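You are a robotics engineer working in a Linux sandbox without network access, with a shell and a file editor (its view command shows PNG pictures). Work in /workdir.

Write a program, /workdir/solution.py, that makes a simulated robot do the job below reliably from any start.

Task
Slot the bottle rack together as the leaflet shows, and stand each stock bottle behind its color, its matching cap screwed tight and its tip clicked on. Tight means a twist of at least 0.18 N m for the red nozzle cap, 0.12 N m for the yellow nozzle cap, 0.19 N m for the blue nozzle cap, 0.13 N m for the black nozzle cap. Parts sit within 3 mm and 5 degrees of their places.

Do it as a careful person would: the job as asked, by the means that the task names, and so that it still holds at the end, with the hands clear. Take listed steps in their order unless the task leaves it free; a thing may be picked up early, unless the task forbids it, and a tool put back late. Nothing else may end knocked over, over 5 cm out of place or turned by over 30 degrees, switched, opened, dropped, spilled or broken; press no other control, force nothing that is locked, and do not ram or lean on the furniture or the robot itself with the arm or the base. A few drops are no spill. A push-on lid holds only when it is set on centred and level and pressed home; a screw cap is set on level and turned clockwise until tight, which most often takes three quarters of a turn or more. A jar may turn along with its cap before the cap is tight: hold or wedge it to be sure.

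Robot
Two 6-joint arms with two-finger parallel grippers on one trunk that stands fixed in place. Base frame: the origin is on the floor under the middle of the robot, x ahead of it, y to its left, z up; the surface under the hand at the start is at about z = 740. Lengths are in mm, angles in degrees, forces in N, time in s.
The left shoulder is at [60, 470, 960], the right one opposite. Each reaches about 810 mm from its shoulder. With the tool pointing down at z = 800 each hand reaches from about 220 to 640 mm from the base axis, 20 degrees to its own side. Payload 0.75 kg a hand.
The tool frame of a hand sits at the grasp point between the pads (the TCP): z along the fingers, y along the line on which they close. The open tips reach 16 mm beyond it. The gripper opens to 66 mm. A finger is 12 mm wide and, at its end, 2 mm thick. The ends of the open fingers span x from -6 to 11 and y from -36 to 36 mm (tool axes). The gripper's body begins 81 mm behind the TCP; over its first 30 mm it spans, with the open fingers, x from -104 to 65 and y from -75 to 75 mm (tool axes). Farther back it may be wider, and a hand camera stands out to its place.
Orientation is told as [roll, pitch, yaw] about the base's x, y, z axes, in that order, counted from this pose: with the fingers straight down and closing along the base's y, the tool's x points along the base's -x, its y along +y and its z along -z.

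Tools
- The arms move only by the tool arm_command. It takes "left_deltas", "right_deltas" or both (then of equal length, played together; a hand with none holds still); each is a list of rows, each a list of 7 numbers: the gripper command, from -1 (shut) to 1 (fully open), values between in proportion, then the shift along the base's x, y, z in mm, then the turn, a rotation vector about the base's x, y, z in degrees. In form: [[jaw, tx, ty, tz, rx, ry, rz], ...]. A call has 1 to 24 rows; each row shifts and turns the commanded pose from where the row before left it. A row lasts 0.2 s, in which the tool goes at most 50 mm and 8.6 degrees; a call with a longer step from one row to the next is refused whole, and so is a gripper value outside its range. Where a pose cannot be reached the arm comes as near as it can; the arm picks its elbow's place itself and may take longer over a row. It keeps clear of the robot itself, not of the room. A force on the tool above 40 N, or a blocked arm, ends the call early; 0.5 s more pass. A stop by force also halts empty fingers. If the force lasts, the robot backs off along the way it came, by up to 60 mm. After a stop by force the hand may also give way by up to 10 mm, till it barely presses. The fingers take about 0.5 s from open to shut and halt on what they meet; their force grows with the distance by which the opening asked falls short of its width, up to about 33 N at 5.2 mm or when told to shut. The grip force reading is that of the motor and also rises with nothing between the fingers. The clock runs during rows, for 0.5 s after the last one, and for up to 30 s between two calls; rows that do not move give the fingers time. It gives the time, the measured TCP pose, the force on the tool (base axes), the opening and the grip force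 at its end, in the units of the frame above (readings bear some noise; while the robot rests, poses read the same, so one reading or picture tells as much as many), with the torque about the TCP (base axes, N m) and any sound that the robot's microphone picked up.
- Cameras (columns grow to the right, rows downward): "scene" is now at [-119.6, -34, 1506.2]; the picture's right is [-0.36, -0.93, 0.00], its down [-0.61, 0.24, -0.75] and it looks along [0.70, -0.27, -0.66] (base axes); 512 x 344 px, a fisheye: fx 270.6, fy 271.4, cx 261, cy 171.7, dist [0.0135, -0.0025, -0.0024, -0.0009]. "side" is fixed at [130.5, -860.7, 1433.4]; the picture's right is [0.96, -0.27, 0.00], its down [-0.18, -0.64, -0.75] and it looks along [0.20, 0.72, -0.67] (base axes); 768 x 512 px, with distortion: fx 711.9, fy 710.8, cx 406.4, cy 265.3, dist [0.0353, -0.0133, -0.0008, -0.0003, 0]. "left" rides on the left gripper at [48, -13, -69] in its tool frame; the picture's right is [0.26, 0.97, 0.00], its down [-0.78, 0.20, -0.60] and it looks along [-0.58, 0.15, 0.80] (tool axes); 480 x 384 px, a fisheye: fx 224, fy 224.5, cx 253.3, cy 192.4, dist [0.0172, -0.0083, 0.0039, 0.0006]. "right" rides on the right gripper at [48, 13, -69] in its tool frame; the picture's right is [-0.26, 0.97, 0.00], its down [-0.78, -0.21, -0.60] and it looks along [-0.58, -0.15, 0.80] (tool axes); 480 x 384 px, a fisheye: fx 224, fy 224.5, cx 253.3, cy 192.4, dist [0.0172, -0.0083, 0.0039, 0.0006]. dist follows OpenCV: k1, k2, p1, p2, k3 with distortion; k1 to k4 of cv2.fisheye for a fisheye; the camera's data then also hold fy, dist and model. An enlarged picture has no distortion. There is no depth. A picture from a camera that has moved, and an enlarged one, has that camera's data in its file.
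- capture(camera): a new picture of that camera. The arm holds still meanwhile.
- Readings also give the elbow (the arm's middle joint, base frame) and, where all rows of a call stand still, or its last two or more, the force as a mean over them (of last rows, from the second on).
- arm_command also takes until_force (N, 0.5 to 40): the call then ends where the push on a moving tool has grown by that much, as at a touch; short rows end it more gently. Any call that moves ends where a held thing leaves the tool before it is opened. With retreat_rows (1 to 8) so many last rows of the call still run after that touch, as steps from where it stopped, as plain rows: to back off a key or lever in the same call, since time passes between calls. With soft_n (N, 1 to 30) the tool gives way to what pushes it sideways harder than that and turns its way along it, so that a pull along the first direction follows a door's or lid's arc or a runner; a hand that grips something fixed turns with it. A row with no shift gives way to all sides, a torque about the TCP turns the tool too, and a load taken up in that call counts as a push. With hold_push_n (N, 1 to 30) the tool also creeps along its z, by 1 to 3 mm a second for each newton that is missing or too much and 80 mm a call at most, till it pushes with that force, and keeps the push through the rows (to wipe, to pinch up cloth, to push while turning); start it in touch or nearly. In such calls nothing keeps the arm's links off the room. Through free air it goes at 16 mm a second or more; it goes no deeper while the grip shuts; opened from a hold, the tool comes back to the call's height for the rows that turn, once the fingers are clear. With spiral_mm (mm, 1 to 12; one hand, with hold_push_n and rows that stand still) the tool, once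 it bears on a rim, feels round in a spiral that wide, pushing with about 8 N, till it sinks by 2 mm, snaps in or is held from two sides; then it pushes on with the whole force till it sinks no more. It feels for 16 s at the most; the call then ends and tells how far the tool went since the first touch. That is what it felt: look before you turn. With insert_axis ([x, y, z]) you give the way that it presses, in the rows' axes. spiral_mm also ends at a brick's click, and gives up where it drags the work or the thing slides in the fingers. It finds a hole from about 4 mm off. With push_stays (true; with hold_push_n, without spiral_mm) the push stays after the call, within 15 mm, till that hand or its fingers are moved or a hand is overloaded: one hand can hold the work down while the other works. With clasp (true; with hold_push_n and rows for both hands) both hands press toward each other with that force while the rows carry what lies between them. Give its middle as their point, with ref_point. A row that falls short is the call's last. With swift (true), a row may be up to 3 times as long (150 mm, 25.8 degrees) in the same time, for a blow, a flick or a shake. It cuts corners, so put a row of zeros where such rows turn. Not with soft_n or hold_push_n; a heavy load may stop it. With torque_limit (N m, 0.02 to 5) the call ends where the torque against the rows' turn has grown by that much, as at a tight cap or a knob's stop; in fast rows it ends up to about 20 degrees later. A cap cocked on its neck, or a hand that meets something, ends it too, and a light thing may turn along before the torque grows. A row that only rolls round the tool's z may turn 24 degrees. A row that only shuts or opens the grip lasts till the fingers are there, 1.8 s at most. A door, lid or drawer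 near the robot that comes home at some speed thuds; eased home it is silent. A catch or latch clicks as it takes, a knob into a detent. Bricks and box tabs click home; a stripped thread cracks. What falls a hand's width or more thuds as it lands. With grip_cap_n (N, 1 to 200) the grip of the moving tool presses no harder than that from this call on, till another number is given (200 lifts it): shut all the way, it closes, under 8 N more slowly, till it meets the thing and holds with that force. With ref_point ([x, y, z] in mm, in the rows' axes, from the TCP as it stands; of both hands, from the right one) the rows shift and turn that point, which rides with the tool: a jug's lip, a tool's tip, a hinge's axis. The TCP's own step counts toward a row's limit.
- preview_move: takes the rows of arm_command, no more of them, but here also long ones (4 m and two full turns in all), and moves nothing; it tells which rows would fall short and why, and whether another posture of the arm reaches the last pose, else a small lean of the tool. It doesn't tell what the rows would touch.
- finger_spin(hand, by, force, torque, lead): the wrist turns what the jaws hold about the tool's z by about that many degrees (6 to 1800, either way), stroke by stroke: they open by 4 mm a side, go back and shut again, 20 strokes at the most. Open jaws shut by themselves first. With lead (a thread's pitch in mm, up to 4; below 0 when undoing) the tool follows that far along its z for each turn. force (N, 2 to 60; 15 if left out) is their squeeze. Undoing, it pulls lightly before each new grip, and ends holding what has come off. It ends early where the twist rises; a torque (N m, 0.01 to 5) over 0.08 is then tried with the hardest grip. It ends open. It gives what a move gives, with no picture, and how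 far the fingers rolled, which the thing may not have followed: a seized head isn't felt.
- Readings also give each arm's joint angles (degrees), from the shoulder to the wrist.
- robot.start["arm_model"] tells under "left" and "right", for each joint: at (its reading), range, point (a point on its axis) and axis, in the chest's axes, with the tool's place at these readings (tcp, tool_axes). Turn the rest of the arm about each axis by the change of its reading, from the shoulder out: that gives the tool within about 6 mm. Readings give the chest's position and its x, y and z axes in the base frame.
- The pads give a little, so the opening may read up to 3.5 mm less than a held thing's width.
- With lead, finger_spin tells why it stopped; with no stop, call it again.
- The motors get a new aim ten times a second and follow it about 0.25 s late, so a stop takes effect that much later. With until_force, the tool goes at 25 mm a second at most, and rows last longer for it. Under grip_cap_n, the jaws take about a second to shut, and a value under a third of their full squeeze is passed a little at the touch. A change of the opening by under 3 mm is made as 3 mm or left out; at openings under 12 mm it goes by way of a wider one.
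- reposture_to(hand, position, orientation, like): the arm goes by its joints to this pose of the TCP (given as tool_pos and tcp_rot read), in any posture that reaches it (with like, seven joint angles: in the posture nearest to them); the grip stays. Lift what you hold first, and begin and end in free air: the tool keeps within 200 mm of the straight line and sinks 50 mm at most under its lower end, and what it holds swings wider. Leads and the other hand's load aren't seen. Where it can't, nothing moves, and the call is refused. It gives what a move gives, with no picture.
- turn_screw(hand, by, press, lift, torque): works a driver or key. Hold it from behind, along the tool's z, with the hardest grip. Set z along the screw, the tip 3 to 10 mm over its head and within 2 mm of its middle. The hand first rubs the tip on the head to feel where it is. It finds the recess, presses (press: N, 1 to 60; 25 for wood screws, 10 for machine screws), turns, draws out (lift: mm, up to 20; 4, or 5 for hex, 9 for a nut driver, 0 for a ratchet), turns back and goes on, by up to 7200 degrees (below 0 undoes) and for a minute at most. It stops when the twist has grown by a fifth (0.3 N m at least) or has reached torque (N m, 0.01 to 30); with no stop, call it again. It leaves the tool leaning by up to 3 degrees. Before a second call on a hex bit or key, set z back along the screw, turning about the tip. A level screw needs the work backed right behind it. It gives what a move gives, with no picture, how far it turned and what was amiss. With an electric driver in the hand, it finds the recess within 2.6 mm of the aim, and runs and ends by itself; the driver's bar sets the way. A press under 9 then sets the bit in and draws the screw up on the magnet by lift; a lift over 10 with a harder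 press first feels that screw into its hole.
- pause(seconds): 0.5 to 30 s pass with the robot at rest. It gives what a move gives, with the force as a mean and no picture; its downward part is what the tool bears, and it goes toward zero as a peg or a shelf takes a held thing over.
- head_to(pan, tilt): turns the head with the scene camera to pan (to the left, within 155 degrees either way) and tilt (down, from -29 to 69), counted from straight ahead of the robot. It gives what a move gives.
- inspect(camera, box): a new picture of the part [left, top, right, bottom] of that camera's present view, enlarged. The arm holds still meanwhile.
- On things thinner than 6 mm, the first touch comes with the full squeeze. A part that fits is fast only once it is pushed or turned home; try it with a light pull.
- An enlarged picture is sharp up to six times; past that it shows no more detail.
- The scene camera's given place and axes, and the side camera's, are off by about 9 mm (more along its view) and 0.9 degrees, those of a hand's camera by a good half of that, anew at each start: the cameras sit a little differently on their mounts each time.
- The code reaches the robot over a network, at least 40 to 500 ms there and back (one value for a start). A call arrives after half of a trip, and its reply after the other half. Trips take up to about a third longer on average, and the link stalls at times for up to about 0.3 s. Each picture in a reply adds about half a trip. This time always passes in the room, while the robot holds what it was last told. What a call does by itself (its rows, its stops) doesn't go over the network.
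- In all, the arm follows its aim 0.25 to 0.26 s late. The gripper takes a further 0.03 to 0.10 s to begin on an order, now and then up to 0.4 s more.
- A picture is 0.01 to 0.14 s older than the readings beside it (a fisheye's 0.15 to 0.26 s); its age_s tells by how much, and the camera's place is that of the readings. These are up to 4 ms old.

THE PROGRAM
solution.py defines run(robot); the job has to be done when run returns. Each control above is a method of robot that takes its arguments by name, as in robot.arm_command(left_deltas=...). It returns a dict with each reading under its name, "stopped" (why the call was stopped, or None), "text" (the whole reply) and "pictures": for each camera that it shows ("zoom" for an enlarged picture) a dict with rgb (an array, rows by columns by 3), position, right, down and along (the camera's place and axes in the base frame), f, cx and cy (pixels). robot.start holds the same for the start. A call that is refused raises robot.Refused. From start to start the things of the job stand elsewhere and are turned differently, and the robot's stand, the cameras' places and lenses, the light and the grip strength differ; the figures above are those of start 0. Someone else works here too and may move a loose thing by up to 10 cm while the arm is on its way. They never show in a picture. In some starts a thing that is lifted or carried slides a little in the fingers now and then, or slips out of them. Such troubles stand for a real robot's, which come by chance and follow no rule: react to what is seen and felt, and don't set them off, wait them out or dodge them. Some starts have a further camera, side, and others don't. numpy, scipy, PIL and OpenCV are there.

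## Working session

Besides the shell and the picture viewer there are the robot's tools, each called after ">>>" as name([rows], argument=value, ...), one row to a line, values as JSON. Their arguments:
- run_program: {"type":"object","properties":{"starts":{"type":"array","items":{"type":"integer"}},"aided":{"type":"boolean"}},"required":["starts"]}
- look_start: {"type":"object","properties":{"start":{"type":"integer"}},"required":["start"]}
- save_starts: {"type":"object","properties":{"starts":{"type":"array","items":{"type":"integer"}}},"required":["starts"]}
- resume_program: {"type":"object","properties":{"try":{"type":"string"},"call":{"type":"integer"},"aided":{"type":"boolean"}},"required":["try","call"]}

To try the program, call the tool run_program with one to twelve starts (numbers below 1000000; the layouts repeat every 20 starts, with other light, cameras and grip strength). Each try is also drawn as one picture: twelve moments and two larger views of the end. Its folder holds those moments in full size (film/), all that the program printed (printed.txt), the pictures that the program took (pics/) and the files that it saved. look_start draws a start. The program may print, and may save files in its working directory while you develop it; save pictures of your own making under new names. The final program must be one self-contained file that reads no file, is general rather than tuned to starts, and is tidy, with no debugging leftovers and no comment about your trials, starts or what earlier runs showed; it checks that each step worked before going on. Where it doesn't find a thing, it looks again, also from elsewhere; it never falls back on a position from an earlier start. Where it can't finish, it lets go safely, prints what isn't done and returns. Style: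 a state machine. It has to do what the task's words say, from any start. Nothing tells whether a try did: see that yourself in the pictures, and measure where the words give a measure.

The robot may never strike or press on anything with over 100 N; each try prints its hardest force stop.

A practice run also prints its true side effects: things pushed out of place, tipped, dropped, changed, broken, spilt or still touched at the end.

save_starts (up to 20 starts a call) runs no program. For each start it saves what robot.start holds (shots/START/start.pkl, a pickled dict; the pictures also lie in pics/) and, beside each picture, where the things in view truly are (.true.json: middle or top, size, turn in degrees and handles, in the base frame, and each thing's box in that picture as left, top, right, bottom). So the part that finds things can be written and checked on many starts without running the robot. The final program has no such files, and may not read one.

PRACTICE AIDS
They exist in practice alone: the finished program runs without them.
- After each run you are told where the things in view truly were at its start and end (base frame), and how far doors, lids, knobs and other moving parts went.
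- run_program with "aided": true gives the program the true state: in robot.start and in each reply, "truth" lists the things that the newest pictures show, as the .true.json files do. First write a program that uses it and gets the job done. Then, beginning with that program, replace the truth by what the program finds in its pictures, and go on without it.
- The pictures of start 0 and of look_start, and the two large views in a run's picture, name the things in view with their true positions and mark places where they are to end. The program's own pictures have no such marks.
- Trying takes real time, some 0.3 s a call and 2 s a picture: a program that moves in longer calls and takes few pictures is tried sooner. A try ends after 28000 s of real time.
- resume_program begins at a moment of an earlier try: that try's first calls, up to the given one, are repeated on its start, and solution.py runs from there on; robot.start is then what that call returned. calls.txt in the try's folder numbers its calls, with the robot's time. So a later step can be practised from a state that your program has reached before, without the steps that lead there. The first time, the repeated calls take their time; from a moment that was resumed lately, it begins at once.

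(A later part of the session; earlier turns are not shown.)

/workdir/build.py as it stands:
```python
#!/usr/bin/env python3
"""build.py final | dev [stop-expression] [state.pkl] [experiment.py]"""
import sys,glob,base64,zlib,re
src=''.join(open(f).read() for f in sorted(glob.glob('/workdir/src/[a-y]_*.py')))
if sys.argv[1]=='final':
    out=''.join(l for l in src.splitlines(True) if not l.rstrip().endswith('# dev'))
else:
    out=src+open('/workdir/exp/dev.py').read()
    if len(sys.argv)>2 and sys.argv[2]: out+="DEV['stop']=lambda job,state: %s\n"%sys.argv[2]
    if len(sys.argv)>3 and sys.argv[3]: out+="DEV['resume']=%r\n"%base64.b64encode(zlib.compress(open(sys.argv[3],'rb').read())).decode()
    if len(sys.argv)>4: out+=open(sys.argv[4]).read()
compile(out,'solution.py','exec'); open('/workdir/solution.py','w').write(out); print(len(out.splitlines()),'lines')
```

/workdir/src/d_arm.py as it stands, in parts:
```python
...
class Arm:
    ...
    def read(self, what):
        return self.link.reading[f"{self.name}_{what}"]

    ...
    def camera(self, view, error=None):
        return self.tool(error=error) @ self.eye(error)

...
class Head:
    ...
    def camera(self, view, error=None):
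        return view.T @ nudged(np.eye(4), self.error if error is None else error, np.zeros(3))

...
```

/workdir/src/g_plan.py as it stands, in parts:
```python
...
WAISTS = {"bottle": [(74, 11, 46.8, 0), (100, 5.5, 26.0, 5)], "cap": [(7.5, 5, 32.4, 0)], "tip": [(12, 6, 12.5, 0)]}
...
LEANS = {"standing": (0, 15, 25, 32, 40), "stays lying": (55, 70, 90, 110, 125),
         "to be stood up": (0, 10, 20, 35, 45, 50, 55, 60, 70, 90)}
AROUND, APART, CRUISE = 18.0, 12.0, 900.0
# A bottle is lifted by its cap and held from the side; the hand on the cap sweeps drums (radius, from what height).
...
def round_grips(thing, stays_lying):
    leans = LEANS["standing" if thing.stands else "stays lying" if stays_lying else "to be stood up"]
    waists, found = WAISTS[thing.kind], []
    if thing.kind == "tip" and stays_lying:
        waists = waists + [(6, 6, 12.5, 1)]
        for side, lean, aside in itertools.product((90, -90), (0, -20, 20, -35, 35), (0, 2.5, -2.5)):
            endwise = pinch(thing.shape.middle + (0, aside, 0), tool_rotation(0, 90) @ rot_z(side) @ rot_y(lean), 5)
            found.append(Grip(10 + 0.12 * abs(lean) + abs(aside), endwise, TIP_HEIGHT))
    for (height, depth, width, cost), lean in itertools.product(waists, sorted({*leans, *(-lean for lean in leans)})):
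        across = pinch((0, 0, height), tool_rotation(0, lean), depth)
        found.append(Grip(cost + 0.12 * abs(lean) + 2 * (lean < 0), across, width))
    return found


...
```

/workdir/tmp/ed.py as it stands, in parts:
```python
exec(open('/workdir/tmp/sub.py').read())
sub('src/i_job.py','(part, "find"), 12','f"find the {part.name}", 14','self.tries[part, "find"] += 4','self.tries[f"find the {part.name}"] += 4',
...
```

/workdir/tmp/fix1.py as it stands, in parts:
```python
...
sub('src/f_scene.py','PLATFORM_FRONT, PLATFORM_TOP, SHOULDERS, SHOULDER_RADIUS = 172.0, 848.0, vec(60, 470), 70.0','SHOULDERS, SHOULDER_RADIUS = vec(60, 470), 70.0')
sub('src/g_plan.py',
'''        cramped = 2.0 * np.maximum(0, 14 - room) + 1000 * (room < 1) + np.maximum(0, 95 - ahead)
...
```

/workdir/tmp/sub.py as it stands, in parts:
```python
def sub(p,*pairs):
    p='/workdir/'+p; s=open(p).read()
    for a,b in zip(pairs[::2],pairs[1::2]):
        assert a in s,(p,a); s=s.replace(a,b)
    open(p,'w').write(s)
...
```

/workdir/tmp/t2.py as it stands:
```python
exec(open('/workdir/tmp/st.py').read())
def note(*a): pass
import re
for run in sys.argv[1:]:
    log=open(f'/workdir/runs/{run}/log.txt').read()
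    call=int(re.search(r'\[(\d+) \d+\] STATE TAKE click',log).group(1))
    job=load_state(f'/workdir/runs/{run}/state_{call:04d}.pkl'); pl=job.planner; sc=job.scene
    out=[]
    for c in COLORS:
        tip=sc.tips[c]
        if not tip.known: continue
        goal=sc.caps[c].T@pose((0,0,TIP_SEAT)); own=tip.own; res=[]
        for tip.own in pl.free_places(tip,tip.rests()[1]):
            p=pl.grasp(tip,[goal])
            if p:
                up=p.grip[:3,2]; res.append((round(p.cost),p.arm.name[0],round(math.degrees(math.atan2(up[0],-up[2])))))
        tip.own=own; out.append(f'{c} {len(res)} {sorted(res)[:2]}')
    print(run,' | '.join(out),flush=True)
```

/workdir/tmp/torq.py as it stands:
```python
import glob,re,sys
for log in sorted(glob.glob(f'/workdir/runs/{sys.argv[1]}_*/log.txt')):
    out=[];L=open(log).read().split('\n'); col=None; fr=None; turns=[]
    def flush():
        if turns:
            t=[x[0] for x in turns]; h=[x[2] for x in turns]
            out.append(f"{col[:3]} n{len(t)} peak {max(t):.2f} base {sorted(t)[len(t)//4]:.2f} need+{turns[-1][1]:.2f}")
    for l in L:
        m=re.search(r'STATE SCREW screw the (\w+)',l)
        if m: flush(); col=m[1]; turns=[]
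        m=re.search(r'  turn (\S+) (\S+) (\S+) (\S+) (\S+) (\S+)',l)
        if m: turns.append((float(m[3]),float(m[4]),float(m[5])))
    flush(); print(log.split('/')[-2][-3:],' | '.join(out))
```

```bash
cd /workdir && export OMP_NUM_THREADS=1 OPENBLAS_NUM_THREADS=1 && python - <<'E'
exec(open('tmp/sub.py').read())
sub('src/g_plan.py','''    leans = LEANS["standing" if thing.stands else "stays lying" if stays_lying else "to be stood up"]
    waists, found = WAISTS[thing.kind], []
''','''    leans = LEANS["standing" if thing.stands else "stays lying" if stays_lying else "to be stood up"]
    leans, waists, found = sorted({*leans, *(-lean for lean in leans)}), WAISTS[thing.kind], []
    if thing.kind == "tip" and not stays_lying:
        leans = [lean for lean in leans if lean > HIDING_LEAN]
''','''itertools.product(waists, sorted({*leans, *(-lean for lean in leans)})):''','''itertools.product(waists, leans):''',
'''AROUND, APART, CRUISE =''','''# From this lean on, fingers that hold a tip hide its cap from the camera.
HIDING_LEAN = -20
AROUND, APART, CRUISE =''')
E
./build.py dev; for f in runs/0{41,47,50}_start*/log.txt; do awk -v f=$f '/plan .* (tip|cap|bottle) 0/{p=$5" "$7" "$NF} /STATE FIT (click|set|stand)/{w=1;next} w&&/look/{w=0; n=split($0,a,"|"); s=""; for(i=1;i<n;i++){match(a[i],/[0-9.]+\/[0-9]+/); t=substr(a[i],RSTART,RLENGTH); s=s" "t}; split(t,q,"/"); if(q[2]<30) print substr(f,6,12),p,s}' $f; done; cat tmp/mock2.py; python tmp/t2.py 050_start316 050_start283 050_start304 & python tmp/t2.py 050_start279 050_start313 050_start318; wait
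```

```text
2935 lines
041_start220 cap right 45  0.41/103 0.07/29
041_start225 tip right 40  0.72/71 0.50/8 1.00/7
041_start231 tip right 40  0.76/84 1.00/7 1.00/6
041_start237 tip right 45  0.96/24 1.00/5 0.62/8
041_start239 cap right 40  0.59/111 0.75/12
041_start239 tip right 40  0.72/39 0.00/0 0.00/0
047_start240 cap right 32  0.58/148 0.50/14
047_start240 tip right 32  0.68/74 0.79/10 1.00/2
047_start240 tip left 70  0.87/23 0.00/0 0.00/0
047_start244 tip right 40  0.78/116 0.83/6 1.00/4
047_start244 tip left 50  0.78/160 0.36/14 0.92/24
047_start253 tip right 40  0.77/92 0.80/10 1.00/9
050_start279 tip right 40  0.66/56 0.50/12 1.00/10
050_start279 tip left 70  0.88/8 0.00/0 0.00/0
050_start279 tip left 70  0.85/20 0.86/7 0.86/7
050_start301 bottle right 40  0.93/27
050_start304 tip right 40  0.77/207 0.94/18 1.00/9
050_start316 tip left 70  1.00/7 0.00/0 0.00/0
050_start316 tip left 70  0.83/6 0.00/0 0.00/0
050_start316 tip left 70  1.00/8 0.00/0 0.00/0
050_start316 tip left 70  0.83/6 0.00/0 0.00/0
"""mock2.py layout... : kinematic mock from the surveyed state of a real run"""
__name__='x'
exec(open('/workdir/tmp/mock.py').read())
_t=open('/workdir/tmp/lay.py').read().split('\n',1)[1]; exec(_t)
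class M2(Mock):
    def __init__(s,d):
        s.start=d['start']; s.r={k:v for k,v in s.start.items() if k.startswith(('left','right'))}; s.r.update(stopped=None,clock=0)
        s.ch={h:Chain(s.start['arm_model'][h],vec(*s.start['chest position'])) for h in ('left','right')}; s.cmd={}
for n in map(int,sys.argv[1:]):
    os.makedirs(f'/tmp/mock/L{n}',exist_ok=True); os.chdir(f'/tmp/mock/L{n}'); DEV.update(log=None,calls=0,start=None)
    _,d=pickle.load(open(LAY[n],'rb')); m=M2(d); job=m.job=Job(m); t0=time.time()
    for a in job.hands.arms: a.repost(job.hands.parking(a))
    d['arms']=[dict(held=None)]*2; restore(job,d); job.tries['surveyed']=1
    print('##',n,[t.name for t in job.scene.things if not t.known],[t.name for t in job.scene.known if not t.stands])
    try: job.run(State.CHOOSE)
    except Exception: print(traceback.format_exc()[-700:])
    print('clock',round(m.r['clock']),'calls',DEV['calls'],'cpu',round(time.time()-t0),flush=True)
050_start279 red 8 [(15, 'r', -50), (17, 'r', -50)] | yellow 8 [(16, 'r', -50), (17, 'l', -50)] | blue 8 [(16, 'r', -50), (17, 'l', -50)] | black 8 [(17, 'l', -50), (17, 'r', -50)]
050_start316 red 9 [(16, 'r', -50), (17, 'r', -50)] | yellow 9 [(16, 'r', -50), (17, 'r', -50)] | blue 9 [(17, 'l', -50), (17, 'r', -50)] | black 9 [(17, 'l', -50), (17, 'r', -50)]
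050_start283 red 9 [(16, 'r', -50), (19, 'r', -50)] | yellow 9 [(16, 'r', -50), (19, 'r', -50)] | blue 9 [(16, 'r', -50), (19, 'r', -70)] | black 9 [(16, 'r', -50), (19, 'r', -70)]
050_start313 red 9 [(16, 'r', -50), (18, 'l', -50)] | yellow 9 [(16, 'r', -50), (17, 'l', -50)] | blue 9 [(16, 'r', -50), (17, 'l', -50)] | black 9 [(16, 'r', -50), (17, 'l', -50)]
050_start304 red 2 [(20, 'l', -70), (25, 'l', -70)] | yellow 5 [(17, 'r', -50), (23, 'r', -50)] | blue 9 [(17, 'r', -50), (18, 'r', -60)] | black 9 [(17, 'r', -60), (17, 'r', -50)]
050_start318 red 9 [(16, 'r', -50), (17, 'r', -50)] | yellow 9 [(16, 'r', -50), (17, 'l', -50)] | blue 9 [(16, 'l', -50), (17, 'r', -50)] | black 9 [(16, 'l', -50), (17, 'r', -50)]
```

```bash
cd /workdir && export OMP_NUM_THREADS=1 OPENBLAS_NUM_THREADS=1 && python - <<'E'
exec(open('tmp/sub.py').read())
sub('src/g_plan.py','''# From this lean on, fingers that hold a tip hide its cap from the camera.
HIDING_LEAN = -20
''','''# From this lean on, fingers that hold a tip hide the rack from the camera.
HIDING_LEAN = -45
''')
E
./build.py dev; grep -c . runs/050_start*/log.txt | tr '\n' ' '; cat tmp/insp.py; python tmp/insp.py 050; python tmp/torq.py 050 | tail -14; for r in 301 304; do grep -B14 -A3 "RECOVER" runs/050_start$r/log.txt | cut -c1-220; done
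```

```text
2935 lines
runs/050_start269/log.txt:689 runs/050_start279/log.txt:767 runs/050_start283/log.txt:696 runs/050_start301/log.txt:707 runs/050_start304/log.txt:823 runs/050_start307/log.txt:649 runs/050_start310/log.txt:738 runs/050_start312/log.txt:716 runs/050_start313/log.txt:733 runs/050_start316/log.txt:689 runs/050_start318/log.txt:673 runs/050_start323/log.txt:682 import sys, re, glob, numpy as np
rows=[]; finals=[]
for f in sorted(sum((glob.glob(f'runs/{r}_*/log.txt') for r in sys.argv[1:]), [])):
    L=open(f).read().split('\n'); last={}; n=0
    for a,b in zip(L,L[1:]):
        if ' inspect ' in a and ' TRUE ' in b:
            v=lambda s: np.array(re.findall(r'\[([^\]]*)\]',s)[-1].split(),float)[:2]
            rows.append(np.r_[v(a),v(b)]); last[a.split()[3]]=v(b)
    n=sum('STATE CENTRE' in l for l in L)
    print(f.split('/')[1], 'centrings',n,'final true', [round(float(np.hypot(*x)),1) for x in last.values()])
r=np.array(rows); d=r[:,:2]-r[:,2:]
print(len(r),'bias',d.mean(0).round(2),'sd',d.std(0).round(2),'slope',[round(np.polyfit(r[:,2+k],r[:,k],1)[0],2) for k in (0,1)])
050_start269 centrings 3 final true [1.8, 0.5, 0.6, 1.6]
050_start279 centrings 5 final true [2.6, 0.8, 2.3, 0.4]
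050_start283 centrings 2 final true [0.6, 1.3, 0.9, 1.0]
050_start301 centrings 2 final true [0.9, 1.3, 1.8, 1.6]
050_start304 centrings 5 final true [1.7, 0.9, 1.5, 1.7]
050_start307 centrings 1 final true [1.4, 0.3, 0.7, 0.1]
050_start310 centrings 6 final true [1.9, 2.3, 0.2, 1.1]
050_start312 centrings 4 final true [1.9, 1.3, 1.1, 2.0]
050_start313 centrings 4 final true [1.6, 0.7, 1.6, 0.7]
050_start316 centrings 0 final true []
050_start318 centrings 4 final true [0.3, 1.6, 2.0, 1.1]
050_start323 centrings 3 final true [0.5, 1.2, 1.3, 1.9]
83 bias [-0.13  0.35] sd [0.46 0.58] slope [np.float64(0.87), np.float64(0.84)]
269 red n9 peak 0.58 base 0.31 need+0.49 | yel n8 peak 0.47 base 0.29 need+0.40 | blu n8 peak 0.54 base 0.34 need+0.53 | bla n7 peak 0.61 base 0.27 need+0.46
279 red n9 peak 0.67 base 0.35 need+0.45 | yel n7 peak 0.58 base 0.26 need+0.36 | blu n10 peak 0.51 base 0.32 need+0.47 | bla n5 peak 0.37 base 0.27 need+0.35
283 red n8 peak 0.46 base 0.34 need+0.43 | yel n6 peak 0.55 base 0.28 need+0.33 | blu n8 peak 0.48 base 0.32 need+0.46 | bla n6 peak 0.36 base 0.29 need+0.35
301 red n7 peak 0.49 base 0.31 need+0.44 | yel n8 peak 0.51 base 0.31 need+0.39 | blu n12 peak 0.51 base 0.32 need+0.50 | bla n7 peak 0.40 base 0.28 need+0.36
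304 red n10 peak 0.64 base 0.36 need+0.49 | yel n5 peak 0.49 base 0.31 need+0.38 | blu n15 peak 0.47 base 0.26 need+0.45 | bla n8 peak 0.46 base 0.29 need+0.35
307 red n8 peak 0.60 base 0.35 need+0.49 | yel n7 peak 0.69 base 0.28 need+0.43 | blu n8 peak 0.56 base 0.37 need+0.51 | bla n8 peak 0.86 base 0.32 need+0.43
310 red n9 peak 0.47 base 0.36 need+0.45 | yel n9 peak 0.52 base 0.30 need+0.39 | blu n13 peak 0.54 base 0.41 need+0.53 | bla n8 peak 0.55 base 0.36 need+0.45
312 red n9 peak 0.62 base 0.34 need+0.46 | yel n6 peak 0.67 base 0.30 need+0.38 | blu n9 peak 0.60 base 0.37 need+0.48 | bla n8 peak 0.56 base 0.33 need+0.37
313 red n7 peak 0.46 base 0.30 need+0.45 | yel n8 peak 0.63 base 0.27 need+0.36 | blu n9 peak 0.50 base 0.34 need+0.45 | bla n8 peak 0.51 base 0.31 need+0.39
316 red n9 peak 0.60 base 0.33 need+0.46 | yel n6 peak 0.75 base 0.31 need+0.37 | blu n7 peak 0.49 base 0.30 need+0.47 | bla n7 peak 0.57 base 0.26 need+0.37
318 red n6 peak 0.50 base 0.31 need+0.43 | yel n5 peak 0.72 base 0.31 need+0.33 | blu n6 peak 0.47 base 0.33 need+0.42 | bla n4 peak 0.36 base 0.27 need+0.32
323 red n9 peak 0.55 base 0.30 need+0.45 | yel n6 peak 0.60 base 0.30 need+0.34 | blu n9 peak 0.85 base 0.36 need+0.47 | bla n7 peak 0.50 base 0.26 need+0.40
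[71 170]   go 36.3 al-6.0 pi-9.0 [-5.9  0.6 36.1  0.  -8.7 -0.1] [11.2, -9.9, -2.5]
[72 170]   look base 0.91/492 [-0.3 -0.7 -1.1 -0.1  0.1 -0.3] | HELD 0.98/88 [ 1.3 -0.2 -0.4 -0.   1.5  0.2] [303]
[72 170]   BIAS divider [-0.5 -1.2  2.2] [-0.7 -0.6  1.9]
[73 172]   go 30.3 al-6.0 pi-9.0 [-5.8  0.4 29.3 -0.1 -9.   0. ] [-10.6, 8.0, 0.9]
[74 174]   go 24.8 al-6.0 pi-9.0 [-4.6 -0.  27.4  0.  -9.2 -0.3] [-5.9, 3.8, 4.7]
[75 179]   sway 29.4 23.4 [ 0.1  2.  29.1  0.4 -9.3  0.1] [-10.3, 10.6, 5.8]
[76 180]   go 33.3 al0.1 pi-3.0 [-0.8  1.  33.1  0.2 -3.2  0.1] [-10.3, 10.2, -0.4]
[77 182]   go 36.3 al-6.0 pi-9.0 [-6.2  0.1 36.8 -0.  -9.   0.5] [12.7, -9.8, -3.4]
[78 182]   look base 0.91/494 [ 0.9 -0.5 -0.8 -0.   0.1 -0.3] | HELD 0.94/90 [ 0.4 -0.1 -0.3 -0.1  0.6  0.3] [299]
[78 182]   BIAS divider [-0.1 -1.6  2.2] [-0.3 -1.3  1.8]
[79 183]   go 30.3 al-6.0 pi-9.0 [-6.2 -0.4 30.2 -0.2 -8.9 -0.4] [-10.0, 8.3, 1.4]
[80 185]   go 24.8 al-6.0 pi-9.0 [-6.6  0.8 26.1  0.3 -9.1 -0.1] [5.1, -1.9, 6.9]
[81 190]   sway 28.1 22.1 [ 0.3  1.8 28.2  0.4 -9.2 -0.2] [-11.3, 9.9, 5.4]
[82 191]   go 33.3 al0.3 pi-3.0 [ 0.1  1.  32.9  0.  -3.1 -0.2] [-11.4, 10.0, 0.5]
[82 191] STATE RECOVER slot in divider 1 the divider's notch does not catch the wall
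[84 194] STATE PUT_ASIDE slot in divider 1 
[85 194]   look  | HELD 0.94/86 [-0.   0.  -0.4 -0.3 -0.6 -0.3] [47]
[93 207]   look divider 0.90/81 [ 1.  -0.1  0.  -0.  -0.  -1. ] [41]
--
[469 751]   look base 0.76/209 [ 0.1  0.4  0.6  0.3  0.1 -0.1] | yellow bottle 0.91/84 [-1.2 -0.7  0.9 -0.5  0.7 -0.1] | HELD 0.78/113 [ 0.1 -0.  -0.4 -0.2 -1.1  0.2] [160, 159]
[469 751]   BIAS cap [ 0.4 -0.4 -0.5] [ 0.2 -1.  -0.7]
[470 754]   hover [ 0.3  0.1 11.9 -0.1 -0.6  0.1]
[471 755]   go 0.0 [ 0.6  0.1  0.9 -0.2 -0.1  0. ] [-4.5, -6.3, 2.4]
[472 756]   go -2.5 [ 1.5  0.2  0.6 -0.1 -0.6  0.1] [-0.1, -0.2, 4.6]
[476 760]   look base 0.84/209 [ 0.   0.3  0.3  0.3  0.2 -0.1] | yellow bottle 0.89/67 [-0.7  0.9  0.9 -0.2  0.7 -0.1] | yellow cap 0.92/120 [ 0.5  1.3  1.  -0.  -0.  -0.1] [186]
[477 762] STATE CHECK set the yellow cap on 
[478 762]   look base 0.88/182 [ 0.3 -0.2  0.5  0.2  0.1  0.1] | yellow bottle 0.85/48 [ 0.8  0.1  1.1 -0.1  0.4  0.1] | yellow cap 0.93/103 [ 1.3  0.2  1.3 -0.1  0.8  0.1] [164]
[478 762] check yellow cap [0.2 0.1 0.3] 0.4
[478 762] STATE CHOOSE  
[478 762] STATE TAKE set the blue cap on 
[478 762] plan blue cap 0 right 8.6 32.4 [ 48.  56.  63. -13.  94. 157.] [61. 46. 60.  6. 45. -8.] 32
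[481 769]   look blue cap 0.96/95 [ 0.   0.6 -0.1  0.1 -0.1  0. ] [53]
[483 771]   look blue cap 0.00/120 [ 0.1 -0.1  0.  -0.  -0.   0. ] [-48, -48]
[483 771] STATE RECOVER set the blue cap on the blue cap is not where it was
[486 776] STATE CHOOSE  
[486 776] STATE FIND set the blue cap on 
[488 781] spot blue cap [(0.14, [341.0, -251.0, 764.0], 0)]
[248 463]   go 36.3 al-6.0 pi-9.0 [-6.4 -0.1 35.9 -0.4 -8.8  0. ] [6.2, -9.5, -2.6]
[249 463]   look base 0.76/467 [ 0.3 -0.8  0.  -0.3 -0.2 -0. ] | HELD 0.88/108 [-0.9 -0.7  0.2  0.4 -1.5 -0.4] [219, 215]
[249 463]   BIAS divider [ 1.4 -2.3  2.6] [ 0.9 -2.6  2.6]
[250 466]   go 30.3 al-6.0 pi-9.0 [-6.1 -0.2 31.2 -0.  -8.9 -0.2] [6.6, -8.6, -3.4]
[251 467]   go 24.8 al-6.0 pi-9.0 [-5.6 -0.6 26.7 -0.1 -9.3 -0.2] [-1.0, 0.7, 4.6]
[252 473]   sway 28.7 22.7 [ 2.3 -0.4 29.1  0.  -9.8  0. ] [-9.3, 11.2, 8.3]
[253 474]   go 33.3 al2.3 pi-3.0 [ 2.9 -1.1 34.   0.1 -3.1 -0.1] [-6.5, 9.7, 0.6]
[254 476]   go 36.3 al-6.0 pi-9.0 [-5.7 -0.6 36.   0.1 -9.  -0.1] [7.1, -9.3, -3.0]
[255 476]   look base 0.79/504 [ 0.4 -1.5  0.1 -0.1 -0.   0.7] | HELD 0.91/109 [-0.8 -0.7  0.1  0.4 -1.3 -0.5] [253]
[255 476]   BIAS divider [ 0.5 -2.8  2.9] [-0.  -2.9  2.8]
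[256 478]   go 30.3 al-6.0 pi-9.0 [-6.3 -0.4 29.8 -0.1 -9.1 -0.1] [-5.4, 8.7, 1.7]
[257 479]   go 24.8 al-6.0 pi-9.0 [-6.5 -0.1 27.   0.1 -9.  -0.2] [-4.1, 4.9, 5.9]
[258 485]   sway 29.0 23.0 [ 1.6 -0.6 29.6 -0.1 -9.4 -0.1] [-7.2, 11.1, 8.0]
[259 486]   go 33.3 al1.6 pi-3.0 [ 1.6 -0.7 33.6  0.1 -3.3 -0.2] [-7.1, 8.6, 1.1]
[259 486] STATE RECOVER slot in divider 5 the divider's notch does not catch the wall
[261 489] STATE PUT_ASIDE slot in divider 5 
[262 489]   look  | HELD 0.93/107 [-0.8 -0.4  0.4  0.1 -1.4 -0.4] [56]
[270 504]   look divider 0.92/75 [ 1.8  0.4  0.4  0.   0.1 -0.5] [39]
```

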